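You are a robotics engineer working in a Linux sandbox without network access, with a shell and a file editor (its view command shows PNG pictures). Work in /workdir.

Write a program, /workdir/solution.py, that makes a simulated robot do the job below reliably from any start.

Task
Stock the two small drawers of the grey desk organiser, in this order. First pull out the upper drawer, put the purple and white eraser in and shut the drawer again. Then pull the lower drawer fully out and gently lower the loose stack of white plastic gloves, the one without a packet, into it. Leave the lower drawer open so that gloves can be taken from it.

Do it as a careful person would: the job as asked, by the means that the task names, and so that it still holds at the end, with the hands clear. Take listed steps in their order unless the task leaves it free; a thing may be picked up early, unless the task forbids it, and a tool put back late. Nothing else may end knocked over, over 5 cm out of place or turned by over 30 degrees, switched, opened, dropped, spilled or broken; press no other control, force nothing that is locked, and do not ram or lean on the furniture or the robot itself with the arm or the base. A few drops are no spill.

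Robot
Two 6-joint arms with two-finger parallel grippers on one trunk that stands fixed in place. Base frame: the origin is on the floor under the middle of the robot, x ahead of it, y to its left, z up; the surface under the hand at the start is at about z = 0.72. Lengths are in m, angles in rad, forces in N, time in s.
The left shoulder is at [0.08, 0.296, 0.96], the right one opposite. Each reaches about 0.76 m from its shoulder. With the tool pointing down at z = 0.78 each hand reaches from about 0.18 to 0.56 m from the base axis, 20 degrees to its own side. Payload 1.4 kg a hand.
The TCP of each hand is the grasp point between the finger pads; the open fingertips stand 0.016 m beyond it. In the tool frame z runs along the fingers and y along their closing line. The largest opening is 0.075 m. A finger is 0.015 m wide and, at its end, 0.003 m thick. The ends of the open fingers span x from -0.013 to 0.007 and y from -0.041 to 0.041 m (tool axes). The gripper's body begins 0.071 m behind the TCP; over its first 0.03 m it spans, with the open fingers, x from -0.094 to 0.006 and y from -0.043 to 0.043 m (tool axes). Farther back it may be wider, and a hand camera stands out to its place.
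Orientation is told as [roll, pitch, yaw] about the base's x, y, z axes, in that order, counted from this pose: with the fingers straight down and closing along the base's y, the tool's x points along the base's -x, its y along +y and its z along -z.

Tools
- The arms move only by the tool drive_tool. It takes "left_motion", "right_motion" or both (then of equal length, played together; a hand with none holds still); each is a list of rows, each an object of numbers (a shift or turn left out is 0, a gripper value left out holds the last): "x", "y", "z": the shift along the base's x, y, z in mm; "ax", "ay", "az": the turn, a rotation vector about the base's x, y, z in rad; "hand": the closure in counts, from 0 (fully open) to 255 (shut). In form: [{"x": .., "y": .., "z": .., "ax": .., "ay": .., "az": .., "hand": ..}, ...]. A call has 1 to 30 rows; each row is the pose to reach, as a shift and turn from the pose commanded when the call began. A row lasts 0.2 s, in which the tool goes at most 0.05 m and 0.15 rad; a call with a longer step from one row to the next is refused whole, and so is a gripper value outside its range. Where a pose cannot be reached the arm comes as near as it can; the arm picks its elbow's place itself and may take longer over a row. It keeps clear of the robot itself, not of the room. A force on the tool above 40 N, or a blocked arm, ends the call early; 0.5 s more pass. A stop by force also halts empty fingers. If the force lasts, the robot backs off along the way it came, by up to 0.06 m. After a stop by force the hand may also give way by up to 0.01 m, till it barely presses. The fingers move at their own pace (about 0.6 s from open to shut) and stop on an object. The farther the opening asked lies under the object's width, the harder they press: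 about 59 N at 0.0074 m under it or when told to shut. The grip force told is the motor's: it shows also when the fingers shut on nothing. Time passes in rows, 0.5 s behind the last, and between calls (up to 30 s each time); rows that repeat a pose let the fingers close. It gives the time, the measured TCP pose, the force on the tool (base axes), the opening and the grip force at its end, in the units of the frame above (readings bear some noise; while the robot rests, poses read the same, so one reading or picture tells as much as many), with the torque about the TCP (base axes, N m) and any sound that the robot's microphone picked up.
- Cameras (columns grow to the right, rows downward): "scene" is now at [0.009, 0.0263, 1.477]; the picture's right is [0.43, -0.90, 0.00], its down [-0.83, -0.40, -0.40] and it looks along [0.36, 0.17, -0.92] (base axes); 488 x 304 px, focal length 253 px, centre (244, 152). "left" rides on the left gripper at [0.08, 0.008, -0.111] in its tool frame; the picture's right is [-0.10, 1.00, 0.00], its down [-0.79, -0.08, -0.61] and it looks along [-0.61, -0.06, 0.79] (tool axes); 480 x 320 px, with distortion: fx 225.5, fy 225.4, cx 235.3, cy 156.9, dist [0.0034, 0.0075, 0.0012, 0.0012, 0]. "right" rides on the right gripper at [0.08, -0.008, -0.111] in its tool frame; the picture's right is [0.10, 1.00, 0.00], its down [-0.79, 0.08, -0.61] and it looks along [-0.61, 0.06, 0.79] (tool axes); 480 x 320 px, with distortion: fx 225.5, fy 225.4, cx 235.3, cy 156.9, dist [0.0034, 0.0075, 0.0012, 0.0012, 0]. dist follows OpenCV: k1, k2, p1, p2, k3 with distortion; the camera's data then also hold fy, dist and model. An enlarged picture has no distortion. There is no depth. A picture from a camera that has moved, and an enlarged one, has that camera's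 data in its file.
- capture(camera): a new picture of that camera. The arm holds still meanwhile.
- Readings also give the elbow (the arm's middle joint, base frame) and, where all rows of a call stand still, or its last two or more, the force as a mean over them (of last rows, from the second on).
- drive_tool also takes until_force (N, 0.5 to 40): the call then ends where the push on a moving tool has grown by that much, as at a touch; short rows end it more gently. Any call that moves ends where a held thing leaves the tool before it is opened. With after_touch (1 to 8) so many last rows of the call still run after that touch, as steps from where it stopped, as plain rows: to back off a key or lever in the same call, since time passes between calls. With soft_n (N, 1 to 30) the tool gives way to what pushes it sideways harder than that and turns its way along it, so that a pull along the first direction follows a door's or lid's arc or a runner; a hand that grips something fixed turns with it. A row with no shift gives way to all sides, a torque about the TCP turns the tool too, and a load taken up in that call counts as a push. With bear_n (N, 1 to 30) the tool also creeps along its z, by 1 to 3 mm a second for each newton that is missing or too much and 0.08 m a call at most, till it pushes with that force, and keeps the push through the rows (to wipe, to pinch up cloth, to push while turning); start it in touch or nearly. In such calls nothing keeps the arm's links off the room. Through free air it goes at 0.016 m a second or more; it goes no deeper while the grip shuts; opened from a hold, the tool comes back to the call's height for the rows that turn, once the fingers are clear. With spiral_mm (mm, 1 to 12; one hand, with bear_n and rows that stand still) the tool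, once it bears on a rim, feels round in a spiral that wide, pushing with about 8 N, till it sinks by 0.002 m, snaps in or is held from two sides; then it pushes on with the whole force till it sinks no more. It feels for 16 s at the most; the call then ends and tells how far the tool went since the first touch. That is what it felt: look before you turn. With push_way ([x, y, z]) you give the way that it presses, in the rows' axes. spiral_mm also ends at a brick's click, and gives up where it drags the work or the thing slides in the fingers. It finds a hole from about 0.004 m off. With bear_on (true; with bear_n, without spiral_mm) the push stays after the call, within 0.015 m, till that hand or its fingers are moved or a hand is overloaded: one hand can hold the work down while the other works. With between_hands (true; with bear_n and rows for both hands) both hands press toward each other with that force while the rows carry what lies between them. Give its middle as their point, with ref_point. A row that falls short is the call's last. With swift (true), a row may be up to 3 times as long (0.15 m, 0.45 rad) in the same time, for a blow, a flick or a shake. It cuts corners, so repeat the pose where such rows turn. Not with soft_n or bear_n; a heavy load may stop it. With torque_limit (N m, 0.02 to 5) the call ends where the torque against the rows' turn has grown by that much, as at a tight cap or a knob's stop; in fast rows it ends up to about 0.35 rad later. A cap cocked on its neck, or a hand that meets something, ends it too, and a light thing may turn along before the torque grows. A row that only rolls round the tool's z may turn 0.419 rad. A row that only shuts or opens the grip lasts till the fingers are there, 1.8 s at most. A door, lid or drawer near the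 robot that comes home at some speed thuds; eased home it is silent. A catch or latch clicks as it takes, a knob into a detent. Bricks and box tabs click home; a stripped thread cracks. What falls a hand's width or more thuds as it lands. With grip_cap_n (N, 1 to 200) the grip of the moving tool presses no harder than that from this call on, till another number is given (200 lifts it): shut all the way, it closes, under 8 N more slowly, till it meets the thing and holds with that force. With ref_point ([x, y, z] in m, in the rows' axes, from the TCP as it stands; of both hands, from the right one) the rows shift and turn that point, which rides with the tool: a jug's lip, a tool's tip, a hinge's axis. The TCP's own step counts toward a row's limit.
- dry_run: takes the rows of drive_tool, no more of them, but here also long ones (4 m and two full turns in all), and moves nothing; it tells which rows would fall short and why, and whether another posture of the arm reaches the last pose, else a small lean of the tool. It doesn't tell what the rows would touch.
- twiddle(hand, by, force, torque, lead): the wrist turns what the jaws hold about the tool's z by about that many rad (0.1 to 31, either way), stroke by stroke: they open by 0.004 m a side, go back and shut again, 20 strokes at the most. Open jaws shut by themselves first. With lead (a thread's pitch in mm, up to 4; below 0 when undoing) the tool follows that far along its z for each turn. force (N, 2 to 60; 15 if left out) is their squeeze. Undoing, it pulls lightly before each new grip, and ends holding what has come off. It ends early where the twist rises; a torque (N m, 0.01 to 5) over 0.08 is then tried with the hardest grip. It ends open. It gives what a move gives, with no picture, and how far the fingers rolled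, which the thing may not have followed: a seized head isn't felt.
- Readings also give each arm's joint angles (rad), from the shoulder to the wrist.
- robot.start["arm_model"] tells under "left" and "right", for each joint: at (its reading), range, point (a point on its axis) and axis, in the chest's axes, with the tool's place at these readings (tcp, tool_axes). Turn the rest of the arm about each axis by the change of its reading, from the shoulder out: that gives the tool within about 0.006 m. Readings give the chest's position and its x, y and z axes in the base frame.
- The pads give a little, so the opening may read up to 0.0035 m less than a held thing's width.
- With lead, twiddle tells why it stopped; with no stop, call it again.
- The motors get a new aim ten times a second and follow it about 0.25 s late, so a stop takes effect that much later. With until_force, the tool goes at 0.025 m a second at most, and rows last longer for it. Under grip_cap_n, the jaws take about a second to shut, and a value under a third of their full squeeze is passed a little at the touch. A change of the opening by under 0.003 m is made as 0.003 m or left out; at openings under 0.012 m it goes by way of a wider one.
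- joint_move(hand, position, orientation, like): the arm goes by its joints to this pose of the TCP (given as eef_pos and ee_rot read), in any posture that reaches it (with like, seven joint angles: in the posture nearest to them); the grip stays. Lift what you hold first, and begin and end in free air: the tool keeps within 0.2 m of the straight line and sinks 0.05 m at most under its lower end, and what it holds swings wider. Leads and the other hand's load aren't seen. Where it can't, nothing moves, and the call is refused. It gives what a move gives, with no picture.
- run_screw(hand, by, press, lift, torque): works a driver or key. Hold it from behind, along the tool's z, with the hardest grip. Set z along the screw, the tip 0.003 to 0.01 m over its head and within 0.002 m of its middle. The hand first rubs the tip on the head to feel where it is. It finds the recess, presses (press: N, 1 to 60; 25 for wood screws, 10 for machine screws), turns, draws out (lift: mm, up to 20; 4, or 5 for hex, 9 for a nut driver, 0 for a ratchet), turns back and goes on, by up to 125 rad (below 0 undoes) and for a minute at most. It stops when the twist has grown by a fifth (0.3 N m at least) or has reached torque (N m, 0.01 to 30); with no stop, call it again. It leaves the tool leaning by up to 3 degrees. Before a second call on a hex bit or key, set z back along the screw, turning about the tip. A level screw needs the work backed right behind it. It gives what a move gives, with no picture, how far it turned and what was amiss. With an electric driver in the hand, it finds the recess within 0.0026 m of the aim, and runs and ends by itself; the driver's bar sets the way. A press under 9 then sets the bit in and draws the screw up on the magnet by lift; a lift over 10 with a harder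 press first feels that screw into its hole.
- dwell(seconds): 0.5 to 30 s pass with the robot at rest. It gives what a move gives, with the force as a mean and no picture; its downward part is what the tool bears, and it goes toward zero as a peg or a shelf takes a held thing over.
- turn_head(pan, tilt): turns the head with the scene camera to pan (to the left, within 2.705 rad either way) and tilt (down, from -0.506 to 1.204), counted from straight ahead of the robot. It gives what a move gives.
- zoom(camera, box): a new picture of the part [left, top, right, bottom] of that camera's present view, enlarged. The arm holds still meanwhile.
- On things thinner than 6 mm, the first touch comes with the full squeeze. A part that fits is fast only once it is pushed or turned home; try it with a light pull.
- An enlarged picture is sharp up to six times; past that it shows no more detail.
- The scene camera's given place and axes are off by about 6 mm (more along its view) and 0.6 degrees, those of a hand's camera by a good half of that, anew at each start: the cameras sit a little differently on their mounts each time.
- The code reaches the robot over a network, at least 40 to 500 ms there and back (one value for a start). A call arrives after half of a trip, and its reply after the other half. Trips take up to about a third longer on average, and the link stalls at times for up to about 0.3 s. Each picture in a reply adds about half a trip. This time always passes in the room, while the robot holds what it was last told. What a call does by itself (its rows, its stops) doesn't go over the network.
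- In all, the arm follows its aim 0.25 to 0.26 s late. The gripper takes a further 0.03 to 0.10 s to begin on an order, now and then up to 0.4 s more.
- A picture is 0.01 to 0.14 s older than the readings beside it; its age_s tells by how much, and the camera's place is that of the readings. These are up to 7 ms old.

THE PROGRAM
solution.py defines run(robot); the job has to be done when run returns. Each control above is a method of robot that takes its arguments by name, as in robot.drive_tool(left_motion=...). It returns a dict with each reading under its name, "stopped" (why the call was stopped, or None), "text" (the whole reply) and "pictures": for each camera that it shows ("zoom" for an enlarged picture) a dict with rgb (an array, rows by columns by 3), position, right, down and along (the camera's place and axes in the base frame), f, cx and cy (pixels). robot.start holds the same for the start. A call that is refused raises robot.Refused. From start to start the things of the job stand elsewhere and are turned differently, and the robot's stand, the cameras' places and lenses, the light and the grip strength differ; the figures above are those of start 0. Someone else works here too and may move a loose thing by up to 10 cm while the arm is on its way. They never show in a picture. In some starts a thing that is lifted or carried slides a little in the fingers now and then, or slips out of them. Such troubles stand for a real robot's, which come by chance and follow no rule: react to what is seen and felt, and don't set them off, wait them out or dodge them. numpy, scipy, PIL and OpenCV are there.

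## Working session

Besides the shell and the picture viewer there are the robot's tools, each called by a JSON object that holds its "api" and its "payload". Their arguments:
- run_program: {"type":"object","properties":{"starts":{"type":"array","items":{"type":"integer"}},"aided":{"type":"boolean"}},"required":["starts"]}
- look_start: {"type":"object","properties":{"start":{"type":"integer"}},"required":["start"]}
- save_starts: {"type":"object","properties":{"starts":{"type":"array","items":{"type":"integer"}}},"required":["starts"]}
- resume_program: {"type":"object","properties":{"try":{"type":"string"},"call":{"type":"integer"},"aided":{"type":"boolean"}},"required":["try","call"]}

Start 0 reads:
time: 0.0
left_eef_pos: [0.305, 0.2468, 1.0117]
left_ee_rot: [-0.003, 0.014, -0.002]
left_wrist_force: [-0.1, -0.1, -0.1]
left_torque: [0.0, 0.0, -0.02]
left_width: 0.075
left_grip_force: 0.2
left_joint angles: [0.178, 0.101, 0.0, 1.597, 1.457, 1.566, 0.178]
left_elbow: [0.1059, 0.292, 1.223]
right_eef_pos: [0.3967, -0.2975, 0.8843]
right_ee_rot: [0.007, 0.0, 0.009]
right_wrist_force: [-0.3, 1.0, -0.1]
right_torque: [0.0, 0.01, 0.05]
right_width: 0.075
right_grip_force: 0.2
right_joint angles: [0.003, 0.466, 0.0, 1.63, 1.045, 1.564, -0.003]
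right_elbow: [0.1989, -0.2989, 1.1959]
chest position: [0.0, 0.0001, 0.96]
chest axes: [[1.0, 0.0, 0.0], [0.0, 1.0, 0.0], [0.0, 0.0, 1.0]]
head pan, tilt: [0.445, 1.162]
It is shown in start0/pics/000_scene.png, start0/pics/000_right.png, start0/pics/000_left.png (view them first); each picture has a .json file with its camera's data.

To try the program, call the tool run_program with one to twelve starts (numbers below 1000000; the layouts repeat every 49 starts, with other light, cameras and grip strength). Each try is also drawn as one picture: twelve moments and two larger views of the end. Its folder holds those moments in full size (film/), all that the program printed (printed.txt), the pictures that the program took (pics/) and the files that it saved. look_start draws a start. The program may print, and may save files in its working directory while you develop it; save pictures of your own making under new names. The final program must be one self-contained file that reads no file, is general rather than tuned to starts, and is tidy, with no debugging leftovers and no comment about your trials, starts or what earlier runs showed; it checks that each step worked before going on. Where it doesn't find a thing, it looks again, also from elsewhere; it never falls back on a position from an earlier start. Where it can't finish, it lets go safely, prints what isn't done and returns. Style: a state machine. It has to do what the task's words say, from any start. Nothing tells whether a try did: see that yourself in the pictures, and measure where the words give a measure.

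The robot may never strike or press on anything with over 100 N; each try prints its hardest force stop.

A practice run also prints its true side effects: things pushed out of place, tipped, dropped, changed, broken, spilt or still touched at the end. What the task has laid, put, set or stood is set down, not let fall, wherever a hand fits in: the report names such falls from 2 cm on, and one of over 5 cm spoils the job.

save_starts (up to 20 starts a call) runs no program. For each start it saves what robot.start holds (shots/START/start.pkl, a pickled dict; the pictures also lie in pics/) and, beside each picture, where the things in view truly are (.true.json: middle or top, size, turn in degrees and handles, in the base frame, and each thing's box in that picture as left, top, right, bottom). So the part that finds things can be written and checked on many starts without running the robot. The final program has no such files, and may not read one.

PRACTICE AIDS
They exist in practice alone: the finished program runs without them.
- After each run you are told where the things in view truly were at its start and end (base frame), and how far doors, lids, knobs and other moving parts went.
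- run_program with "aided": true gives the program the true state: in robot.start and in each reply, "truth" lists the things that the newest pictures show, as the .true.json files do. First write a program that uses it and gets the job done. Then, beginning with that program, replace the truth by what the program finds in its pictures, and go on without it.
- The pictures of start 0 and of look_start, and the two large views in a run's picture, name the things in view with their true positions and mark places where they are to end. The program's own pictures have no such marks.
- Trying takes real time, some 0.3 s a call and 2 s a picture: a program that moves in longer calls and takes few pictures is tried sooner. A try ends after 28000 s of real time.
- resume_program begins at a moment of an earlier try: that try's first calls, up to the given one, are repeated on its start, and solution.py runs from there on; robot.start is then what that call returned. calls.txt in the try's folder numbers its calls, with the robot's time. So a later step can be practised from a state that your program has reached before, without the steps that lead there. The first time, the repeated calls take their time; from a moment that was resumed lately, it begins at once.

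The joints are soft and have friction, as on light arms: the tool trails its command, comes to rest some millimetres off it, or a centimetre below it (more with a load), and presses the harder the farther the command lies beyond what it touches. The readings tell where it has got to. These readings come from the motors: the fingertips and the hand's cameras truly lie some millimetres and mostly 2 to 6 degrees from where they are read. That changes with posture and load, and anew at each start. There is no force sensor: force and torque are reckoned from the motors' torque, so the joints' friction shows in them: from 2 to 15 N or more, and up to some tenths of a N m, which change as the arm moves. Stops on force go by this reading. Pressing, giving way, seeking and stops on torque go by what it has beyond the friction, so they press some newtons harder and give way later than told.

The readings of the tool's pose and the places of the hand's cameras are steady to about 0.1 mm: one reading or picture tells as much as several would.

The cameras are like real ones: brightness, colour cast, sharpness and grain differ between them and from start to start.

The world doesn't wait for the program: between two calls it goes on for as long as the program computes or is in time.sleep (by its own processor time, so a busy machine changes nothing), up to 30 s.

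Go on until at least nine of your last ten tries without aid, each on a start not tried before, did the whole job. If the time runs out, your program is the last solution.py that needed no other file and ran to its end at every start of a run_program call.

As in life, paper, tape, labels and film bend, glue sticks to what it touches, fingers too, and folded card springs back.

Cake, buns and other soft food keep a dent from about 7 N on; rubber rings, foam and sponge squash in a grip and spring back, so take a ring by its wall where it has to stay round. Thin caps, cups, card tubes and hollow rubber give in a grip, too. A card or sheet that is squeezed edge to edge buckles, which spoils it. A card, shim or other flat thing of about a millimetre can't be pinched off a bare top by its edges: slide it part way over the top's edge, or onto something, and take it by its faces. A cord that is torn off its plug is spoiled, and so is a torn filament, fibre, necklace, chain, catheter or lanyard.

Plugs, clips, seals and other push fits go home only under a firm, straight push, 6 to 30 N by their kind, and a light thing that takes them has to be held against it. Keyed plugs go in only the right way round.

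```bash
cd /workdir; ls -laR . | head -50; cat start0/pics/*.json; nproc; python3 -V
```

```text
.:
total 16
drwxr-xr-x  4 agent agent 4096 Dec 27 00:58 .
drwxr-xr-x 22 root  root  4096 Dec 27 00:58 ..
drwxr-xr-x  2 agent agent 4096 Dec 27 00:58 pics
drwxr-xr-x  3 agent agent 4096 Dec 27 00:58 start0

./pics:
total 8
drwxr-xr-x 2 agent agent 4096 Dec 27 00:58 .
drwxr-xr-x 4 agent agent 4096 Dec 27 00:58 ..

./start0:
total 12
drwxr-xr-x 3 agent agent 4096 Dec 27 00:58 .
drwxr-xr-x 4 agent agent 4096 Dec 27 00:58 ..
drwxr-xr-x 2 agent agent 4096 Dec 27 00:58 pics

./start0/pics:
total 656
drwxr-xr-x 2 agent agent   4096 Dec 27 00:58 .
drwxr-xr-x 3 agent agent   4096 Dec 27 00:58 ..
-rw-r--r-- 1 agent agent    276 Jan  1  1970 000_left.json
-rw-r--r-- 1 agent agent 209295 Jan  1  1970 000_left.png
-rw-r--r-- 1 agent agent    275 Jan  1  1970 000_right.json
-rw-r--r-- 1 agent agent 222192 Jan  1  1970 000_right.png
-rw-r--r-- 1 agent agent    196 Jan  1  1970 000_scene.json
-rw-r--r-- 1 agent agent 210354 Jan  1  1970 000_scene.png
{"position": [0.2265, 0.2548, 1.1242], "right": [0.0991, 0.995, -0.0052], "down": [0.7962, -0.0762, 0.6003], "along": [0.5969, -0.0636, -0.7998], "f": 225.5, "cx": 235.3, "cy": 156.9, "fy": 225.4, "dist": [0.0034, 0.0075, 0.0012, 0.0012, 0], "model": "radial", "age_s": 0.034}{"position": [0.3166, -0.3058, 0.9954], "right": [-0.1052, 0.9945, 0.0067], "down": [0.7869, 0.0791, 0.612], "along": [0.6081, 0.0696, -0.7908], "f": 225.5, "cx": 235.3, "cy": 156.9, "fy": 225.4, "dist": [0.0034, 0.0075, 0.0012, 0.0012, 0], "model": "radial", "age_s": 0.046}{"position": [0.009, 0.0263, 1.477], "right": [0.4312, -0.9022, 0.0], "down": [-0.8279, -0.3957, -0.3976], "along": [0.3587, 0.1715, -0.9176], "f": 252.9, "cx": 244.0, "cy": 152.0, "age_s": 0.046}2
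Python 3.13.15
```

View /workdir/start0/pics/000_scene.png

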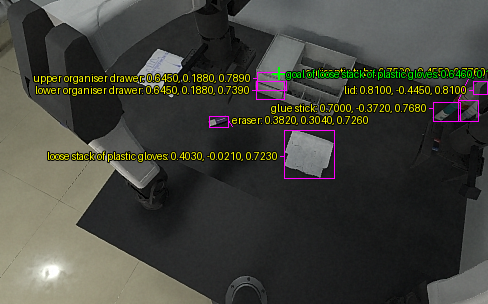

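View /workdir/start0/pics/000_left.png

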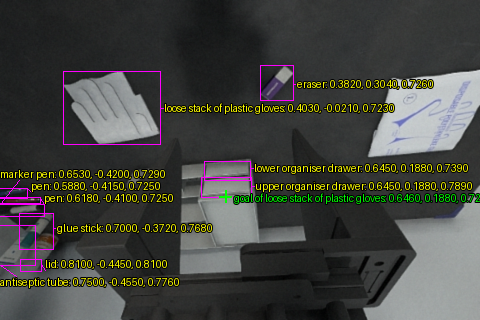

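View /workdir/start0/pics/000_right.png

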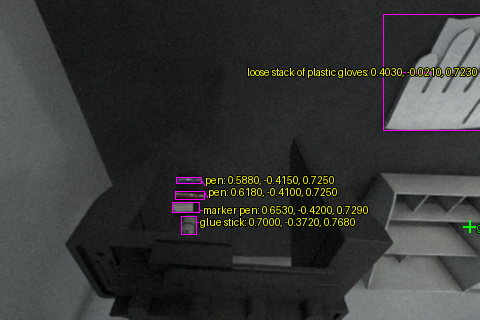

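{"api": "save_starts", "payload": {"starts": [0,1,2,3,4,5,6,7,8,9,10,11,12,13,14,15,16,17,18,19]}}

```text
shots/0: start.pkl, pics/000_scene.true.json, pics/000_right.true.json, pics/000_left.true.json
shots/1: start.pkl, pics/000_scene.true.json, pics/000_right.true.json, pics/000_left.true.json
shots/2: start.pkl, pics/000_scene.true.json, pics/000_right.true.json, pics/000_left.true.json
shots/3: start.pkl, pics/000_scene.true.json, pics/000_right.true.json, pics/000_left.true.json
shots/4: start.pkl, pics/000_scene.true.json, pics/000_right.true.json, pics/000_left.true.json
shots/5: start.pkl, pics/000_scene.true.json, pics/000_right.true.json, pics/000_left.true.json
shots/6: start.pkl, pics/000_scene.true.json, pics/000_right.true.json, pics/000_left.true.json
shots/7: start.pkl, pics/000_scene.true.json, pics/000_right.true.json, pics/000_left.true.json
shots/8: start.pkl, pics/000_scene.true.json, pics/000_right.true.json, pics/000_left.true.json
shots/9: start.pkl, pics/000_scene.true.json, pics/000_right.true.json, pics/000_left.true.json
shots/10: start.pkl, pics/000_scene.true.json, pics/000_right.true.json, pics/000_left.true.json
shots/11: start.pkl, pics/000_scene.true.json, pics/000_right.true.json, pics/000_left.true.json
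shots/12: start.pkl, pics/000_scene.true.json, pics/000_right.true.json, pics/000_left.true.json
shots/13: start.pkl, pics/000_scene.true.json, pics/000_right.true.json, pics/000_left.true.json
shots/14: start.pkl, pics/000_scene.true.json, pics/000_right.true.json, pics/000_left.true.json
shots/15: start.pkl, pics/000_scene.true.json, pics/000_right.true.json, pics/000_left.true.json
shots/16: start.pkl, pics/000_scene.true.json, pics/000_right.true.json, pics/000_left.true.json
shots/17: start.pkl, pics/000_scene.true.json, pics/000_right.true.json, pics/000_left.true.json
shots/18: start.pkl, pics/000_scene.true.json, pics/000_right.true.json, pics/000_left.true.json
shots/19: start.pkl, pics/000_scene.true.json, pics/000_right.true.json, pics/000_left.true.json
```

{"api": "look_start", "payload": {"start": 1}}

```text
time: 0.0
left_eef_pos: [0.2842, 0.2733, 1.0121]
left_ee_rot: [-0.006, -0.004, 0.002]
left_wrist_force: [-0.6, 0.5, 0.1]
left_torque: [-0.02, 0.05, 0.0]
left_width: 0.0749
left_grip_force: 0.0
left_joint angles: [0.096, -0.007, 0.0, 1.705, 1.44, 1.566, 0.096]
left_elbow: [0.0779, 0.2981, 1.2241]
right_eef_pos: [0.3973, -0.2978, 0.8843]
right_ee_rot: [0.007, -0.002, 0.009]
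right_wrist_force: [0.1, 0.4, -0.3]
right_torque: [0.01, 0.04, -0.01]
right_width: 0.0749
right_grip_force: 0.1
right_joint angles: [0.003, 0.466, 0.0, 1.63, 1.044, 1.564, -0.003]
right_elbow: [0.199, -0.299, 1.196]
chest position: [-0.0002, 0.0001, 0.96]
chest axes: [[1.0, 0.0, 0.0], [0.0, 1.0, 0.0], [0.0, 0.0, 1.0]]
head pan, tilt: [0.131, 1.18]
pictures: runs/002_start1/pics/000_scene.png, runs/002_start1/pics/000_right.png, runs/002_start1/pics/000_left.png
```

```bash
cd /workdir; ls -R shots/0; cat shots/0/pics/*.true.json; python3 -c "
import pickle
d=pickle.load(open('shots/0/start.pkl','rb'))
for k,v in d.items():
    if k=='pictures':
        for c,p in v.items(): print(c,{a:(b if a!='rgb' else b.shape) for a,b in p.items()})
    else: print(k,v)
"; pip list 2>/dev/null
```

```text
shots/0:
pics
start.pkl

shots/0/pics:
000_left.json
000_left.png
000_left.true.json
000_right.json
000_right.png
000_right.true.json
000_scene.json
000_scene.png
000_scene.true.json
{"time_s": 0.0, "things": [{"name": "upper organiser drawer", "centre": [0.645, 0.188, 0.789], "handles": [[0.554, 0.188, 0.82]], "moves": "slides", "axis": [-1.0, 0.0, 0.0], "now": 0.0, "shut_open": [0.0, 0.145], "box": [201, 177, 251, 197]}, {"name": "eraser", "centre": [0.382, 0.304, 0.726], "size": [0.062, 0.022, 0.012], "yaw": 136.0, "tilt": 0, "foot_top_z": [0.72, 0.732], "box": [260, 65, 293, 100]}, {"name": "lower organiser drawer", "centre": [0.645, 0.188, 0.739], "handles": [[0.554, 0.188, 0.769]], "moves": "slides", "axis": [-1.0, 0.0, 0.0], "now": 0.0, "shut_open": [0.0, 0.145], "box": [204, 161, 250, 180]}, {"name": "loose stack of plastic gloves", "centre": [0.403, -0.021, 0.723], "corners": [[0.469, -0.08, 0.723], [0.459, 0.059, 0.723], [0.328, 0.039, 0.722], [0.336, -0.078, 0.722]], "top_z":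 0.726, "own_corners": [[0.336, -0.078, 0.722], [0.469, -0.08, 0.723], [0.459, 0.059, 0.723], [0.328, 0.039, 0.722]], "lies_open": 1.0, "box": [63, 71, 160, 144]}, {"name": "lower drawer", "top": [0.646, 0.188, 0.728], "size": [0.092, 0.172], "yaw": -90.0}, {"name": "pen", "centre": [0.588, -0.415, 0.725], "size": [0.142, 0.012, 0.01], "yaw": -84.0, "tilt": 0, "foot_top_z": [0.72, 0.73], "box": [-13, 188, 27, 198]}, {"name": "pen", "centre": [0.618, -0.41, 0.725], "size": [0.142, 0.012, 0.01], "yaw": -94.0, "tilt": 0, "foot_top_z": [0.72, 0.73], "box": [-11, 197, 40, 203]}, {"name": "marker pen", "centre": [0.653, -0.42, 0.729], "size": [0.135, 0.02, 0.018], "yaw": -87.0, "tilt": 0, "foot_top_z": [0.72, 0.738], "box": [-5, 204, 44, 216]}, {"name": "glue stick", "centre": [0.7, -0.372, 0.768], "size": [0.025, 0.024, 0.097], "yaw": -70.0, "tilt": 0, "foot_top_z": [0.72, 0.817], "box": [19, 213, 53, 249]}, {"name": "antiseptic tube", "centre": [0.75, -0.455, 0.776], "size": [0.04, 0.026, 0.112], "yaw": -120.0, "tilt": 0, "foot_top_z": [0.72, 0.832], "box": [-3, 225, 35, 265]}, {"name": "lid", "centre": [0.81, -0.445, 0.81], "size": [0.044, 0.044, 0.018], "yaw": -130.0, "tilt": 0, "foot_top_z": [0.801, 0.819], "box": [20, 259, 41, 271]}]}{"time_s": 0.0, "things": [{"name": "upper organiser drawer", "centre": [0.645, 0.188, 0.789], "handles": [[0.554, 0.188, 0.82]], "moves": "slides", "axis": [-1.0, 0.0, 0.0], "now": 0.0, "shut_open": [0.0, 0.145]}, {"name": "eraser", "centre": [0.382, 0.304, 0.726], "size": [0.062, 0.022, 0.012], "yaw": 136.0, "tilt": 0, "foot_top_z": [0.72, 0.732]}, {"name": "lower organiser drawer", "centre": [0.645, 0.188, 0.739], "handles": [[0.554, 0.188, 0.769]], "moves": "slides", "axis": [-1.0, 0.0, 0.0], "now": 0.0, "shut_open": [0.0, 0.145]}, {"name":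 "loose stack of plastic gloves", "centre": [0.403, -0.021, 0.723], "corners": [[0.469, -0.08, 0.723], [0.459, 0.059, 0.723], [0.328, 0.039, 0.722], [0.336, -0.078, 0.722]], "top_z": 0.726, "own_corners": [[0.336, -0.078, 0.722], [0.469, -0.08, 0.723], [0.459, 0.059, 0.723], [0.328, 0.039, 0.722]], "lies_open": 1.0, "box": [383, 14, 487, 130]}, {"name": "lower drawer", "top": [0.646, 0.188, 0.728], "size": [0.092, 0.172], "yaw": -90.0}, {"name": "pen", "centre": [0.588, -0.415, 0.725], "size": [0.142, 0.012, 0.01], "yaw": -84.0, "tilt": 0, "foot_top_z": [0.72, 0.73], "box": [176, 177, 201, 183]}, {"name": "pen", "centre": [0.618, -0.41, 0.725], "size": [0.142, 0.012, 0.01], "yaw": -94.0, "tilt": 0, "foot_top_z": [0.72, 0.73], "box": [175, 191, 204, 199]}, {"name": "marker pen", "centre": [0.653, -0.42, 0.729], "size": [0.135, 0.02, 0.018], "yaw": -87.0, "tilt": 0, "foot_top_z": [0.72, 0.738], "box": [172, 202, 199, 212]}, {"name": "glue stick", "centre": [0.7, -0.372, 0.768], "size": [0.025, 0.024, 0.097], "yaw": -70.0, "tilt": 0, "foot_top_z": [0.72, 0.817], "box": [181, 216, 196, 234]}, {"name": "antiseptic tube", "centre": [0.75, -0.455, 0.776], "size": [0.04, 0.026, 0.112], "yaw": -120.0, "tilt": 0, "foot_top_z": [0.72, 0.832]}, {"name": "lid", "centre": [0.81, -0.445, 0.81], "size": [0.044, 0.044, 0.018], "yaw": -130.0, "tilt": 0, "foot_top_z": [0.801, 0.819]}]}{"time_s": 0.0, "things": [{"name": "upper organiser drawer", "centre": [0.645, 0.188, 0.789], "handles": [[0.554, 0.188, 0.82]], "moves": "slides", "axis": [-1.0, 0.0, 0.0], "now": 0.0, "shut_open": [0.0, 0.145], "box": [257, 72, 286, 90]}, {"name": "eraser", "centre": [0.382, 0.304, 0.726], "size": [0.062, 0.022, 0.012], "yaw": 136.0, "tilt": 0, "foot_top_z": [0.72, 0.732], "box": [209, 116, 228, 127]}, {"name":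 "lower organiser drawer", "centre": [0.645, 0.188, 0.739], "handles": [[0.554, 0.188, 0.769]], "moves": "slides", "axis": [-1.0, 0.0, 0.0], "now": 0.0, "shut_open": [0.0, 0.145], "box": [256, 81, 284, 99]}, {"name": "loose stack of plastic gloves", "centre": [0.403, -0.021, 0.723], "corners": [[0.469, -0.08, 0.723], [0.459, 0.059, 0.723], [0.328, 0.039, 0.722], [0.336, -0.078, 0.722]], "top_z": 0.726, "own_corners": [[0.336, -0.078, 0.722], [0.469, -0.08, 0.723], [0.459, 0.059, 0.723], [0.328, 0.039, 0.722]], "lies_open": 1.0, "box": [284, 130, 334, 178]}, {"name": "lower drawer", "top": [0.646, 0.188, 0.728], "size": [0.092, 0.172], "yaw": -90.0}, {"name": "pen", "centre": [0.588, -0.415, 0.725], "size": [0.142, 0.012, 0.01], "yaw": -84.0, "tilt": 0, "foot_top_z": [0.72, 0.73]}, {"name": "pen", "centre": [0.618, -0.41, 0.725], "size": [0.142, 0.012, 0.01], "yaw": -94.0, "tilt": 0, "foot_top_z": [0.72, 0.73]}, {"name": "marker pen", "centre": [0.653, -0.42, 0.729], "size": [0.135, 0.02, 0.018], "yaw": -87.0, "tilt": 0, "foot_top_z": [0.72, 0.738]}, {"name": "glue stick", "centre": [0.7, -0.372, 0.768], "size": [0.025, 0.024, 0.097], "yaw": -70.0, "tilt": 0, "foot_top_z": [0.72, 0.817], "box": [433, 102, 460, 121]}, {"name": "antiseptic tube", "centre": [0.75, -0.455, 0.776], "size": [0.04, 0.026, 0.112], "yaw": -120.0, "tilt": 0, "foot_top_z": [0.72, 0.832], "box": [458, 100, 478, 121]}, {"name": "lid", "centre": [0.81, -0.445, 0.81], "size": [0.044, 0.044, 0.018], "yaw": -130.0, "tilt": 0, "foot_top_z": [0.801, 0.819], "box": [473, 81, 487, 94]}]}stopped None
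text time: 0.0
left_eef_pos: [0.305, 0.2468, 1.0117]
left_ee_rot: [-0.003, 0.014, -0.002]
left_wrist_force: [-0.1, -0.1, -0.1]
left_torque: [0.0, 0.0, -0.02]
left_width: 0.075
left_grip_force: 0.2
left_joint angles: [0.178, 0.101, 0.0, 1.597, 1.457, 1.566, 0.178]
left_elbow: [0.1059, 0.292, 1.223]
right_eef_pos: [0.3967, -0.2975, 0.8843]
right_ee_rot: [0.007, 0.0, 0.009]
right_wrist_force: [-0.3, 1.0, -0.1]
right_torque: [0.0, 0.01, 0.05]
right_width: 0.075
right_grip_force: 0.2
right_joint angles: [0.003, 0.466, 0.0, 1.63, 1.045, 1.564, -0.003]
right_elbow: [0.1989, -0.2989, 1.1959]
chest position: [0.0, 0.0001, 0.96]
chest axes: [[1.0, 0.0, 0.0], [0.0, 1.0, 0.0], [0.0, 0.0, 1.0]]
head pan, tilt: [0.445, 1.162]
time 0.0
left_eef_pos [0.305, 0.2468, 1.0117]
left_ee_rot [-0.003, 0.014, -0.002]
left_wrist_force [-0.1, -0.1, -0.1]
left_torque [0.0, 0.0, -0.02]
left_width 0.075
left_grip_force 0.2
left_joint angles [0.178, 0.101, 0.0, 1.597, 1.457, 1.566, 0.178]
left_elbow [0.1059, 0.292, 1.223]
right_eef_pos [0.3967, -0.2975, 0.8843]
right_ee_rot [0.007, 0.0, 0.009]
right_wrist_force [-0.3, 1.0, -0.1]
right_torque [0.0, 0.01, 0.05]
right_width 0.075
right_grip_force 0.2
right_joint angles [0.003, 0.466, 0.0, 1.63, 1.045, 1.564, -0.003]
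right_elbow [0.1989, -0.2989, 1.1959]
chest position [0.0, 0.0001, 0.96]
chest axes [[1.0, 0.0, 0.0], [0.0, 1.0, 0.0], [0.0, 0.0, 1.0]]
head pan, tilt [0.445, 1.162]
scene {'position': array([0.009 , 0.0263, 1.477 ]), 'right': array([ 0.4312, -0.9022,  0.    ]), 'down': array([-0.8279, -0.3957, -0.3976]), 'along': array([ 0.3587,  0.1715, -0.9176]), 'f': 252.9, 'cx': 244.0, 'cy': 152.0, 'age_s': 0.046, 'rgb': (304, 488, 3)}
right {'position': array([ 0.3166, -0.3058,  0.9954]), 'right': array([-0.1052,  0.9945,  0.0067]), 'down': array([0.7869, 0.0791, 0.612 ]), 'along': array([ 0.6081,  0.0696, -0.7908]), 'f': 225.5, 'cx': 235.3, 'cy': 156.9, 'fy': 225.4, 'dist': array([0.0034, 0.0075, 0.0012, 0.0012, 0.    ]), 'model': 'radial', 'age_s': 0.046, 'rgb': (320, 480, 3)}
left {'position': array([0.2265, 0.2548, 1.1242]), 'right': array([ 0.0991,  0.995 , -0.0052]), 'down': array([ 0.7962, -0.0762,  0.6003]), 'along': array([ 0.5969, -0.0636, -0.7998]), 'f': 225.5, 'cx': 235.3, 'cy': 156.9, 'fy': 225.4, 'dist': array([0.0034, 0.0075, 0.0012, 0.0012, 0.    ]), 'model': 'radial', 'age_s': 0.034, 'rgb': (320, 480, 3)}
arm_model {'left': {'at': [0.17855, 0.10036, 0.0, 1.59663, 1.45787, 1.56521, 0.1775], 'range': [[-2.58309, 3.01942], [-1.53589, 2.05949], [0.0, 0.0], [0.03491, 3.05433], [-1.53589, 1.53589], [0.03491, 3.10669], [-2.05949, 2.05949]], 'point': [[0.06, 0.3, -0.0409], [0.0797, 0.2964, 0.0], [0.0797, 0.2964, 0.0], [0.1057, 0.2917, 0.2627], [0.3523, 0.2472, 0.2913], [0.3903, 0.2404, 0.2168], [0.3509, 0.2473, 0.1821]], 'axis': [[0.0, 0.0, -1.0], [0.1776, 0.9841, 0.0], [0.0, 0.0, 0.0], [0.1776, 0.9841, 0.0], [0.1776, 0.9841, 0.0], [0.984, -0.1776, -0.0132], [0.014, 0.0031, 0.9999]], 'slides': [False, False, False, False, False, False, False], 'tcp': [0.3051, 0.247, 0.0517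], 'tool_axes': [[-0.9999, 0.0011, 0.014], [0.001, 1.0, -0.0031], [-0.014, -0.0031, -0.9999]]}, 'right': {'at': [0.00419, 0.46653, 0.0, 1.62961, 1.04528, 1.56364, -0.00419], 'range': [[-2.58309, 3.01942], [-1.53589, 2.05949], [0.0, 0.0], [0.03491, 3.05433], [-1.53589, 1.53589], [0.03491, 3.10669], [-2.05949, 2.05949]], 'point': [[0.06, -0.3, -0.0409], [0.08, -0.2999, 0.0], [0.08, -0.2999, 0.0], [0.1987, -0.2994, 0.2358], [0.4408, -0.2984, 0.1649], [0.4803, -0.2983, 0.0909], [0.4408, -0.2982, 0.0556]], 'axis': [[0.0, 0.0, 1.0], [-0.0041, 1.0, 0.0], [0.0, 0.0, 0.0], [-0.0041, 1.0, 0.0], [-0.0041, 1.0, 0.0], [-1.0, -0.0041, -0.0003], [0.0003, 0.0071, -1.0]], 'slides': [False, False, False, False, False, False, False], 'tcp': [0.3968, -0.2976, -0.0755], 'tool_axes': [[-1.0, -0.0083, -0.0003], [-0.0083, 0.9999, 0.0071], [0.0003, 0.0071, -1.0]]}}
```

{"api": "save_starts", "payload": {"starts": [20,21,22,23,24,25,26,27,28,29,30,31,32,33,34,35,36,37,38,39]}}

```text
shots/20: start.pkl, pics/000_scene.true.json, pics/000_right.true.json, pics/000_left.true.json
shots/21: start.pkl, pics/000_scene.true.json, pics/000_right.true.json, pics/000_left.true.json
shots/22: start.pkl, pics/000_scene.true.json, pics/000_right.true.json, pics/000_left.true.json
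shots/23: start.pkl, pics/000_scene.true.json, pics/000_right.true.json, pics/000_left.true.json
shots/24: start.pkl, pics/000_scene.true.json, pics/000_right.true.json, pics/000_left.true.json
shots/25: start.pkl, pics/000_scene.true.json, pics/000_right.true.json, pics/000_left.true.json
shots/26: start.pkl, pics/000_scene.true.json, pics/000_right.true.json, pics/000_left.true.json
shots/27: start.pkl, pics/000_scene.true.json, pics/000_right.true.json, pics/000_left.true.json
shots/28: start.pkl, pics/000_scene.true.json, pics/000_right.true.json, pics/000_left.true.json
shots/29: start.pkl, pics/000_scene.true.json, pics/000_right.true.json, pics/000_left.true.json
shots/30: start.pkl, pics/000_scene.true.json, pics/000_right.true.json, pics/000_left.true.json
shots/31: start.pkl, pics/000_scene.true.json, pics/000_right.true.json, pics/000_left.true.json
shots/32: start.pkl, pics/000_scene.true.json, pics/000_right.true.json, pics/000_left.true.json
shots/33: start.pkl, pics/000_scene.true.json, pics/000_right.true.json, pics/000_left.true.json
shots/34: start.pkl, pics/000_scene.true.json, pics/000_right.true.json, pics/000_left.true.json
shots/35: start.pkl, pics/000_scene.true.json, pics/000_right.true.json, pics/000_left.true.json
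shots/36: start.pkl, pics/000_scene.true.json, pics/000_right.true.json, pics/000_left.true.json
shots/37: start.pkl, pics/000_scene.true.json, pics/000_right.true.json, pics/000_left.true.json
shots/38: start.pkl, pics/000_scene.true.json, pics/000_right.true.json, pics/000_left.true.json
shots/39: start.pkl, pics/000_scene.true.json, pics/000_right.true.json, pics/000_left.true.json
```

{"api": "save_starts", "payload": {"starts": [40,41,42,43,44,45,46,47,48]}}

```text
shots/40: start.pkl, pics/000_scene.true.json, pics/000_right.true.json, pics/000_left.true.json
shots/41: start.pkl, pics/000_scene.true.json, pics/000_right.true.json, pics/000_left.true.json
shots/42: start.pkl, pics/000_scene.true.json, pics/000_right.true.json, pics/000_left.true.json
shots/43: start.pkl, pics/000_scene.true.json, pics/000_right.true.json, pics/000_left.true.json
shots/44: start.pkl, pics/000_scene.true.json, pics/000_right.true.json, pics/000_left.true.json
shots/45: start.pkl, pics/000_scene.true.json, pics/000_right.true.json, pics/000_left.true.json
shots/46: start.pkl, pics/000_scene.true.json, pics/000_right.true.json, pics/000_left.true.json
shots/47: start.pkl, pics/000_scene.true.json, pics/000_right.true.json, pics/000_left.true.json
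shots/48: start.pkl, pics/000_scene.true.json, pics/000_right.true.json, pics/000_left.true.json
```

```bash
cd /workdir; mkdir -p dev tmp; cat > dev/tab.py <<'E'
import json,pickle,numpy as np
for s in range(49):
    T={}
    for c in ['scene','left','right']:
        for t in json.load(open(f'shots/{s}/pics/000_{c}.true.json'))['things']: T.setdefault(t['name'],t)
    d=pickle.load(open(f'shots/{s}/start.pkl','rb'))
    u=T['upper organiser drawer'];e=T['eraser'];g=T['loose stack of plastic gloves'];
    c=np.array(g['own_corners']);v=c[1]-c[0]
    print(s,'H',u['handles'][0],'ang %.0f'%np.degrees(np.arctan2(-u['axis'][1],-u['axis'][0])),u['now'],T['lower organiser drawer']['now'],'E',e['centre'],e['yaw'],e['size'],'G',g['centre'],'%.0f'%np.degrees(np.arctan2(v[1],v[0])),np.round(np.linalg.norm(c-np.roll(c,1,0),axis=1),3),g['top_z'],len(T),d['head pan, tilt'],d['left_eef_pos'],d['right_eef_pos'],d['chest position'])
print(T.keys())
E
python3 dev/tab.py
python3 - <<'E'
from PIL import Image
for k in range(2):
  W=Image.new('RGB',(488*4,304*4))
  for i in range(16):
    W.paste(Image.open(f'/workdir/shots/{i+16*k}/pics/000_scene.png'),(488*(i%4),304*(i//4)))
  W.save(f'/workdir/tmp/m{k}.png')
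E
```

```text
0 H [0.554, 0.188, 0.82] ang -0 0.0 0.0 E [0.382, 0.304, 0.726] 136.0 [0.062, 0.022, 0.012] G [0.403, -0.021, 0.723] -1 [0.117 0.133 0.139 0.133] 0.726 10 [0.445, 1.162] [0.305, 0.2468, 1.0117] [0.3967, -0.2975, 0.8843] [0.0, 0.0001, 0.96]
1 H [0.554, 0.188, 0.82] ang -0 0.0 0.0 E [0.441, 0.406, 0.726] 25.0 [0.062, 0.022, 0.012] G [0.403, -0.021, 0.723] -1 [0.117 0.133 0.139 0.133] 0.726 9 [0.131, 1.18] [0.2842, 0.2733, 1.0121] [0.3973, -0.2978, 0.8843] [-0.0002, 0.0001, 0.96]
2 H [0.604, 0.188, 0.82] ang -0 0.0 0.0 E [0.454, 0.311, 0.726] 24.0 [0.062, 0.022, 0.012] G [0.453, -0.021, 0.723] -1 [0.117 0.132 0.14  0.133] 0.726 4 [0.154, 1.115] [0.2694, 0.2848, 1.0117] [0.2718, -0.0322, 1.0128] [0.0001, 0.0001, 0.9599]
3 H [0.604, 0.238, 0.82] ang -0 0.0 0.0 E [0.489, 0.5, 0.726] -8.0 [0.062, 0.022, 0.012] G [0.453, 0.029, 0.723] -1 [0.117 0.133 0.139 0.133] 0.726 9 [0.489, 1.031] [0.3201, 0.2886, 1.0123] [0.3973, -0.2973, 0.8847] [-0.0, 0.0001, 0.9601]
4 H [0.554, 0.238, 0.82] ang -0 0.0 0.0 E [0.526, 0.51, 0.726] 23.0 [0.062, 0.022, 0.012] G [0.403, 0.029, 0.723] -1 [0.117 0.133 0.139 0.133] 0.726 10 [0.105, 1.058] [0.2719, 0.2823, 1.0117] [0.397, -0.303, 0.8844] [0.0002, 0.0001, 0.96]
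5 H [0.604, 0.188, 0.82] ang -0 0.0 0.0 E [0.459, 0.4, 0.726] -137.0 [0.062, 0.022, 0.012] G [0.453, -0.021, 0.723] -1 [0.117 0.132 0.14  0.133] 0.726 4 [0.204, 0.922] [0.2775, 0.2828, 1.012] [0.2711, -0.0339, 1.0127] [-0.0001, -0.0, 0.9599]
6 H [0.604, 0.238, 0.82] ang -0 0.0 0.0 E [0.536, 0.391, 0.726] 152.0 [0.062, 0.022, 0.012] G [0.453, 0.029, 0.723] -1 [0.117 0.133 0.139 0.133] 0.726 8 [0.723, 1.157] [0.2929, 0.3653, 1.0122] [0.3963, -0.3003, 0.8842] [-0.0001, -0.0, 0.96]
7 H [0.554, 0.138, 0.82] ang -0 0.0 0.0 E [0.616, 0.443, 0.726] 172.0 [0.062, 0.022, 0.012] G [0.403, -0.071, 0.723] -1 [0.117 0.132 0.14  0.133] 0.726 5 [0.26, 0.946] [0.3256, 0.2224, 1.013] [0.2684, -0.0454, 1.0129] [-0.0001, -0.0002, 0.9601]
8 H [0.554, 0.138, 0.82] ang -0 0.0 0.0 E [0.318, 0.208, 0.726] -160.0 [0.062, 0.022, 0.012] G [0.403, -0.071, 0.723] -1 [0.117 0.133 0.139 0.133] 0.726 4 [-0.283, 1.201] [0.2926, 0.2665, 1.0124] [0.2715, -0.0355, 1.0131] [-0.0001, 0.0001, 0.9599]
9 H [0.604, 0.138, 0.82] ang -0 0.0 0.0 E [0.673, 0.246, 0.726] -62.0 [0.062, 0.022, 0.012] G [0.453, -0.071, 0.723] -1 [0.117 0.132 0.14  0.133] 0.726 4 [0.182, 0.881] [0.2821, 0.1794, 1.0117] [0.2712, -0.0244, 1.0124] [0.0001, 0.0001, 0.96]
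10 H [0.604, 0.238, 0.82] ang -0 0.0 0.0 E [0.378, 0.22, 0.726] 56.0 [0.062, 0.022, 0.012] G [0.453, 0.029, 0.723] -1 [0.117 0.133 0.139 0.133] 0.726 8 [0.112, 1.096] [0.2777, 0.2802, 1.0122] [0.3981, -0.3024, 0.8844] [0.0001, -0.0001, 0.96]
11 H [0.654, 0.238, 0.82] ang -0 0.0 0.0 E [0.478, 0.378, 0.726] -42.0 [0.062, 0.022, 0.012] G [0.503, 0.029, 0.723] -1 [0.117 0.133 0.139 0.133] 0.726 4 [0.01, 1.016] [0.3306, 0.3113, 1.0123] [0.2715, -0.0301, 1.0128] [0.0001, 0.0001, 0.96]
12 H [0.554, 0.188, 0.82] ang -0 0.0 0.0 E [0.286, 0.239, 0.726] -123.0 [0.062, 0.022, 0.012] G [0.403, -0.021, 0.723] -1 [0.117 0.133 0.139 0.133] 0.726 9 [0.508, 1.045] [0.3176, 0.2783, 1.013] [0.3982, -0.3032, 0.8843] [0.0001, 0.0001, 0.9601]
13 H [0.554, 0.238, 0.82] ang -0 0.0 0.0 E [0.457, 0.438, 0.726] -58.0 [0.062, 0.022, 0.012] G [0.403, 0.029, 0.723] -1 [0.117 0.133 0.139 0.133] 0.726 10 [0.463, 1.127] [0.2811, 0.2761, 1.0327] [0.3985, -0.3015, 0.8844] [0.0, -0.0001, 0.9601]
14 H [0.554, 0.188, 0.82] ang -0 0.0 0.0 E [0.456, 0.432, 0.726] -81.0 [0.062, 0.022, 0.012] G [0.403, -0.021, 0.723] -1 [0.117 0.133 0.139 0.133] 0.726 10 [0.372, 0.99] [0.2667, 0.2921, 1.0119] [0.3973, -0.3027, 0.8842] [0.0, 0.0, 0.9597]
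15 H [0.654, 0.138, 0.82] ang -0 0.0 0.0 E [0.364, 0.418, 0.726] 50.0 [0.062, 0.022, 0.012] G [0.503, -0.071, 0.723] -1 [0.117 0.132 0.14  0.133] 0.726 4 [0.623, 0.89] [0.2878, 0.2699, 1.0119] [0.2689, -0.0418, 1.0134] [0.0, -0.0, 0.96]
16 H [0.654, 0.138, 0.82] ang -0 0.0 0.0 E [0.547, 0.222, 0.726] -17.0 [0.062, 0.022, 0.012] G [0.503, -0.071, 0.723] -1 [0.117 0.132 0.14  0.133] 0.726 4 [-0.211, 1.119] [0.3082, 0.2473, 1.0121] [0.2663, -0.0631, 1.0125] [-0.0001, -0.0002, 0.96]
17 H [0.554, 0.188, 0.82] ang -0 0.0 0.0 E [0.264, 0.456, 0.726] 41.0 [0.062, 0.022, 0.012] G [0.403, -0.021, 0.723] -1 [0.117 0.133 0.139 0.133] 0.726 11 [0.6, 1.164] [0.3199, 0.3506, 1.0125] [0.3983, -0.3025, 0.8847] [0.0001, 0.0, 0.9599]
18 H [0.604, 0.138, 0.82] ang -0 0.0 0.0 E [0.624, 0.392, 0.726] -42.0 [0.062, 0.022, 0.012] G [0.453, -0.071, 0.723] -1 [0.117 0.132 0.14  0.133] 0.726 4 [-0.01, 0.965] [0.2777, 0.1839, 1.0123] [0.277, -0.016, 1.0114] [-0.0, 0.0001, 0.96]
19 H [0.554, 0.188, 0.82] ang -0 0.0 0.0 E [0.338, 0.367, 0.726] 68.0 [0.062, 0.022, 0.012] G [0.403, -0.021, 0.723] -1 [0.117 0.133 0.139 0.133] 0.726 9 [0.672, 1.068] [0.2732, 0.2839, 1.0121] [0.3988, -0.3023, 0.8837] [-0.0, -0.0001, 0.96]
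20 H [0.554, 0.188, 0.82] ang -0 0.0 0.0 E [0.31, 0.327, 0.726] 46.0 [0.062, 0.022, 0.012] G [0.403, -0.021, 0.723] -1 [0.117 0.133 0.139 0.133] 0.726 9 [0.435, 1.028] [0.3066, 0.2499, 1.0124] [0.3978, -0.3023, 0.8844] [-0.0001, -0.0, 0.9601]Traceback (most recent call last):
  File "/workdir/dev/tab.py", line 7, in <module>
    u=T['upper organiser drawer'];e=T['eraser'];g=T['loose stack of plastic gloves'];
                                    ~^^^^^^^^^^
KeyError: 'eraser'
```

View /workdir/tmp/m0.png

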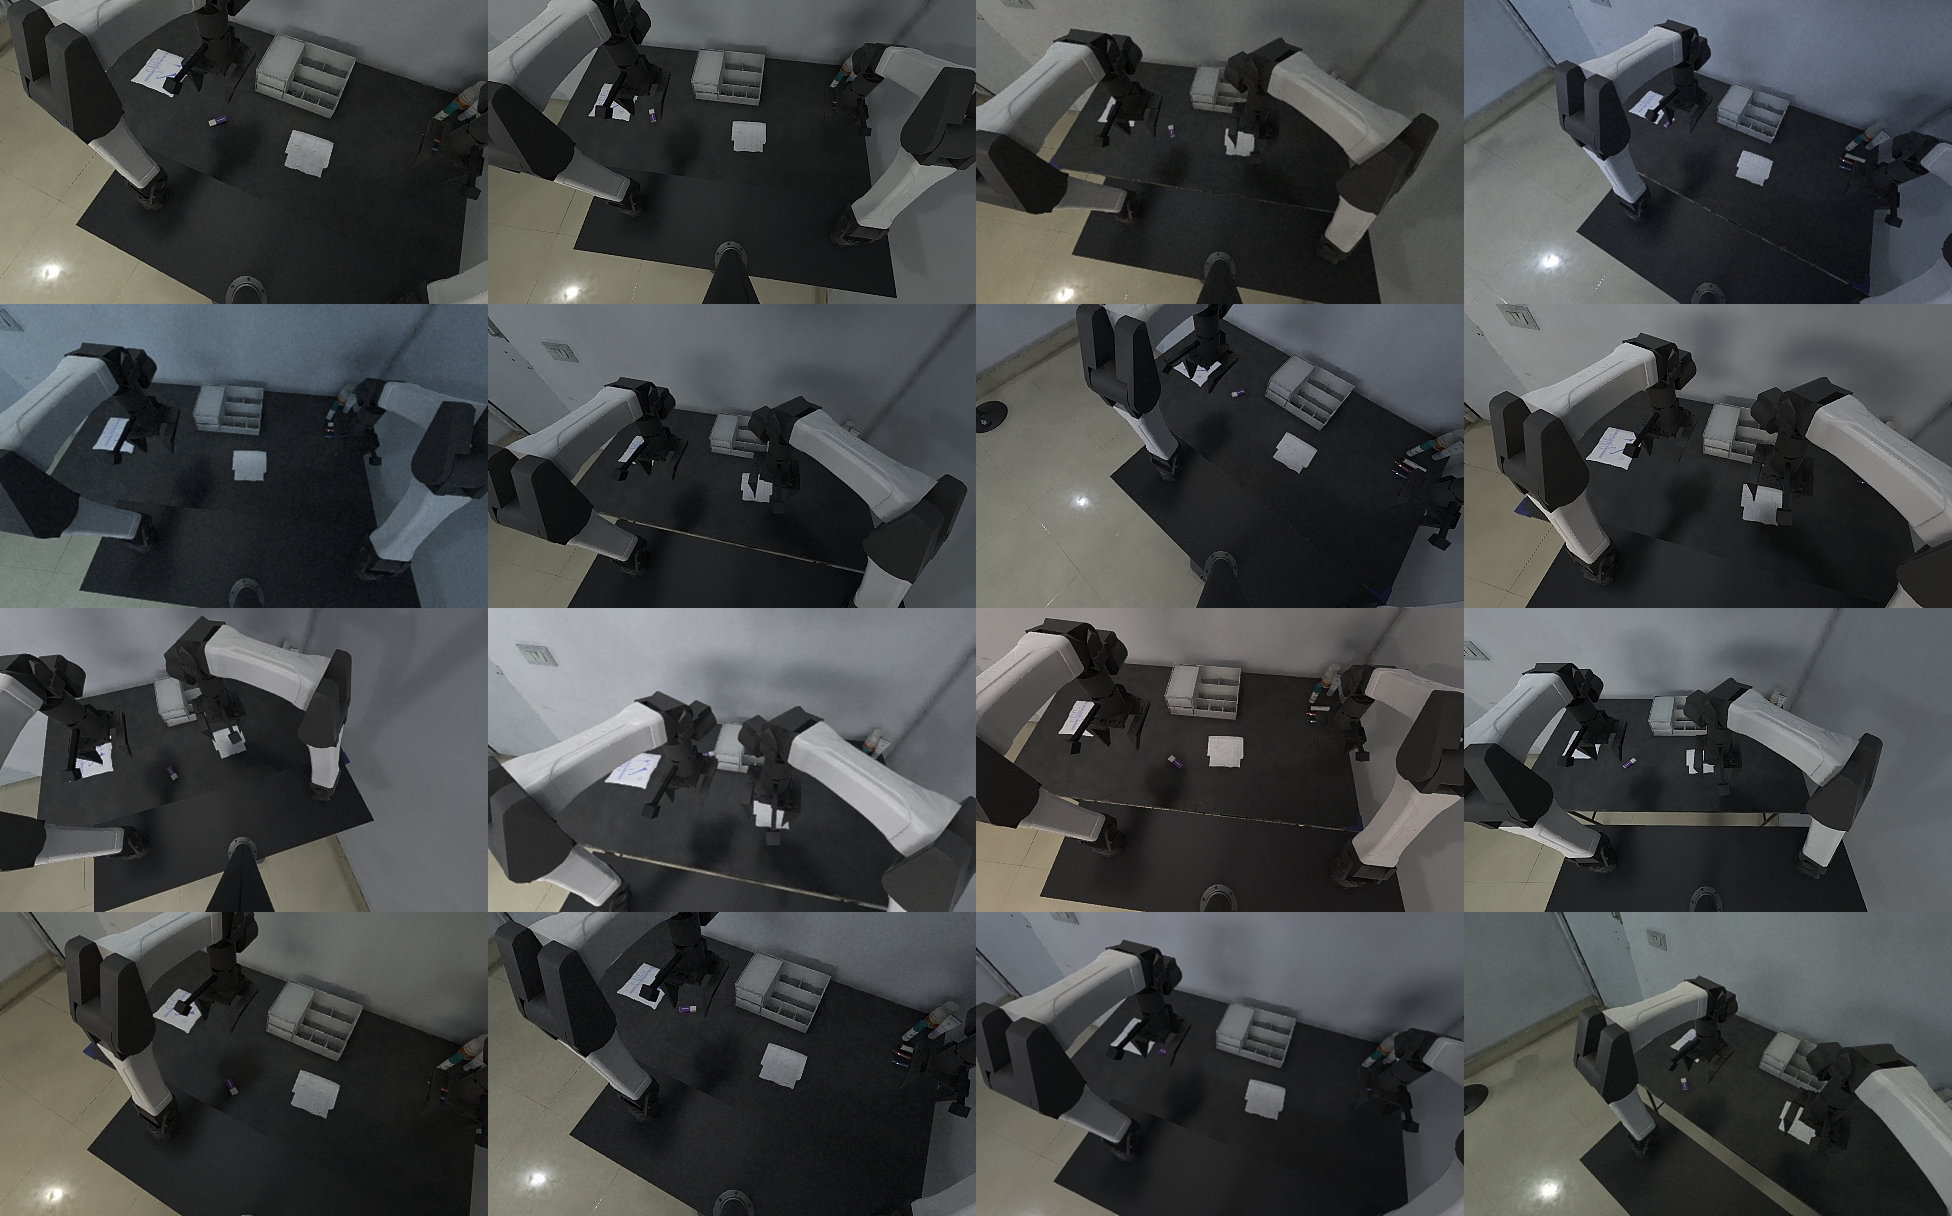

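```bash
cd /workdir; cat > dev/tab.py <<'E'
import json,pickle,numpy as np
for s in range(49):
    T={}
    for c in ['scene','left','right']:
        for t in json.load(open(f'shots/{s}/pics/000_{c}.true.json'))['things']: T.setdefault(t['name'],t)
    d=pickle.load(open(f'shots/{s}/start.pkl','rb'))
    u=T['upper organiser drawer'];e=T.get('eraser');g=T['loose stack of plastic gloves'];
    h=np.array(u['handles'][0])
    print(s,'H',h[:2],u['axis'][:2],'E',e and (e['centre'][:2],np.round(np.array(e['centre'])-h,3)[:2].tolist(),e['yaw']),'G',np.round(np.array(g['centre'])-h,3)[:2],d['right_eef_pos'][1])
E
python3 dev/tab.py; python3 -c "
import cv2,scipy,numpy;print(cv2.__version__,scipy.__version__,numpy.__version__)"; python3 -c "import matplotlib"
```

```text
0 H [0.554 0.188] [-1.0, 0.0] E ([0.382, 0.304], [-0.172, 0.116], 136.0) G [-0.151 -0.209] -0.2975
1 H [0.554 0.188] [-1.0, 0.0] E ([0.441, 0.406], [-0.113, 0.218], 25.0) G [-0.151 -0.209] -0.2978
2 H [0.604 0.188] [-1.0, 0.0] E ([0.454, 0.311], [-0.15, 0.123], 24.0) G [-0.151 -0.209] -0.0322
3 H [0.604 0.238] [-1.0, 0.0] E ([0.489, 0.5], [-0.115, 0.262], -8.0) G [-0.151 -0.209] -0.2973
4 H [0.554 0.238] [-1.0, 0.0] E ([0.526, 0.51], [-0.028, 0.272], 23.0) G [-0.151 -0.209] -0.303
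5 H [0.604 0.188] [-1.0, 0.0] E ([0.459, 0.4], [-0.145, 0.212], -137.0) G [-0.151 -0.209] -0.0339
6 H [0.604 0.238] [-1.0, 0.0] E ([0.536, 0.391], [-0.068, 0.153], 152.0) G [-0.151 -0.209] -0.3003
7 H [0.554 0.138] [-1.0, 0.0] E ([0.616, 0.443], [0.062, 0.305], 172.0) G [-0.151 -0.209] -0.0454
8 H [0.554 0.138] [-1.0, 0.0] E ([0.318, 0.208], [-0.236, 0.07], -160.0) G [-0.151 -0.209] -0.0355
9 H [0.604 0.138] [-1.0, 0.0] E ([0.673, 0.246], [0.069, 0.108], -62.0) G [-0.151 -0.209] -0.0244
10 H [0.604 0.238] [-1.0, 0.0] E ([0.378, 0.22], [-0.226, -0.018], 56.0) G [-0.151 -0.209] -0.3024
11 H [0.654 0.238] [-1.0, 0.0] E ([0.478, 0.378], [-0.176, 0.14], -42.0) G [-0.151 -0.209] -0.0301
12 H [0.554 0.188] [-1.0, 0.0] E ([0.286, 0.239], [-0.268, 0.051], -123.0) G [-0.151 -0.209] -0.3032
13 H [0.554 0.238] [-1.0, 0.0] E ([0.457, 0.438], [-0.097, 0.2], -58.0) G [-0.151 -0.209] -0.3015
14 H [0.554 0.188] [-1.0, 0.0] E ([0.456, 0.432], [-0.098, 0.244], -81.0) G [-0.151 -0.209] -0.3027
15 H [0.654 0.138] [-1.0, 0.0] E ([0.364, 0.418], [-0.29, 0.28], 50.0) G [-0.151 -0.209] -0.0418
16 H [0.654 0.138] [-1.0, 0.0] E ([0.547, 0.222], [-0.107, 0.084], -17.0) G [-0.151 -0.209] -0.0631
17 H [0.554 0.188] [-1.0, 0.0] E ([0.264, 0.456], [-0.29, 0.268], 41.0) G [-0.151 -0.209] -0.3025
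18 H [0.604 0.138] [-1.0, 0.0] E ([0.624, 0.392], [0.02, 0.254], -42.0) G [-0.151 -0.209] -0.016
19 H [0.554 0.188] [-1.0, 0.0] E ([0.338, 0.367], [-0.216, 0.179], 68.0) G [-0.151 -0.209] -0.3023
20 H [0.554 0.188] [-1.0, 0.0] E ([0.31, 0.327], [-0.244, 0.139], 46.0) G [-0.151 -0.209] -0.3023
21 H [0.604 0.188] [-1.0, 0.0] E None G [-0.151 -0.209] -0.2974
22 H [0.604 0.188] [-1.0, 0.0] E ([0.348, 0.255], [-0.256, 0.067], -114.0) G [-0.151 -0.209] -0.0262
23 H [0.554 0.138] [-1.0, 0.0] E ([0.41, 0.386], [-0.144, 0.248], 113.0) G [-0.151 -0.209] -0.298
24 H [0.554 0.238] [-1.0, 0.0] E ([0.267, 0.207], [-0.287, -0.031], -97.0) G [-0.151 -0.209] -0.2978
25 H [0.604 0.188] [-1.0, 0.0] E ([0.298, 0.251], [-0.306, 0.063], -104.0) G [-0.151 -0.209] -0.0452
26 H [0.554 0.188] [-1.0, 0.0] E ([0.523, 0.276], [-0.031, 0.088], 162.0) G [-0.151 -0.209] -0.2976
27 H [0.554 0.188] [-1.0, 0.0] E ([0.276, 0.482], [-0.278, 0.294], 38.0) G [-0.151 -0.209] -0.2978
28 H [0.654 0.138] [-1.0, 0.0] E ([0.473, 0.118], [-0.181, -0.02], 72.0) G [-0.151 -0.209] -0.0575
29 H [0.604 0.188] [-1.0, 0.0] E ([0.285, 0.281], [-0.319, 0.093], 175.0) G [-0.151 -0.209] -0.043
30 H [0.604 0.138] [-1.0, 0.0] E ([0.512, 0.282], [-0.092, 0.144], -9.0) G [-0.151 -0.209] -0.0238
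31 H [0.654 0.238] [-1.0, 0.0] E ([0.402, 0.445], [-0.252, 0.207], -69.0) G [-0.151 -0.209] -0.2976
32 H [0.654 0.188] [-1.0, 0.0] E ([0.376, 0.251], [-0.278, 0.063], 28.0) G [-0.151 -0.209] -0.298
33 H [0.654 0.238] [-1.0, 0.0] E ([0.309, 0.338], [-0.345, 0.1], 59.0) G [-0.151 -0.209] -0.3025
34 H [0.554 0.188] [-1.0, 0.0] E ([0.227, 0.461], [-0.327, 0.273], -35.0) G [-0.151 -0.209] -0.3005
35 H [0.604 0.138] [-1.0, 0.0] E ([0.407, 0.255], [-0.197, 0.117], -21.0) G [-0.151 -0.209] -0.033
36 H [0.654 0.188] [-1.0, 0.0] E ([0.444, 0.258], [-0.21, 0.07], -8.0) G [-0.151 -0.209] -0.026
37 H [0.654 0.238] [-1.0, 0.0] E ([0.408, 0.538], [-0.246, 0.3], -21.0) G [-0.151 -0.209] -0.3028
38 H [0.604 0.238] [-1.0, 0.0] E ([0.491, 0.384], [-0.113, 0.146], 116.0) G [-0.151 -0.209] -0.3019
39 H [0.604 0.238] [-1.0, 0.0] E ([0.445, 0.453], [-0.159, 0.215], -54.0) G [-0.151 -0.209] -0.3025
40 H [0.654 0.138] [-1.0, 0.0] E ([0.565, 0.383], [-0.089, 0.245], 2.0) G [-0.151 -0.209] -0.0237
41 H [0.604 0.188] [-1.0, 0.0] E ([0.242, 0.346], [-0.362, 0.158], -110.0) G [-0.151 -0.209] -0.2978
42 H [0.604 0.188] [-1.0, 0.0] E ([0.407, 0.496], [-0.197, 0.308], -23.0) G [-0.151 -0.209] -0.297
43 H [0.654 0.238] [-1.0, 0.0] E ([0.542, 0.474], [-0.112, 0.236], 151.0) G [-0.151 -0.209] -0.2973
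44 H [0.604 0.188] [-1.0, 0.0] E ([0.445, 0.306], [-0.159, 0.118], 94.0) G [-0.151 -0.209] -0.0203
45 H [0.654 0.238] [-1.0, 0.0] E ([0.494, 0.301], [-0.16, 0.063], -75.0) G [-0.151 -0.209] -0.2978
46 H [0.604 0.238] [-1.0, 0.0] E ([0.466, 0.375], [-0.138, 0.137], -122.0) G [-0.151 -0.209] -0.3019
47 H [0.604 0.188] [-1.0, 0.0] E ([0.487, 0.376], [-0.117, 0.188], -23.0) G [-0.151 -0.209] -0.2981
48 H [0.604 0.238] [-1.0, 0.0] E ([0.489, 0.376], [-0.115, 0.138], 24.0) G [-0.151 -0.209] -0.3028
4.12.0 1.16.1 2.3.5Traceback (most recent call last):
  File "<string>", line 1, in <module>
    import matplotlib
ModuleNotFoundError: No module named 'matplotlib'
```

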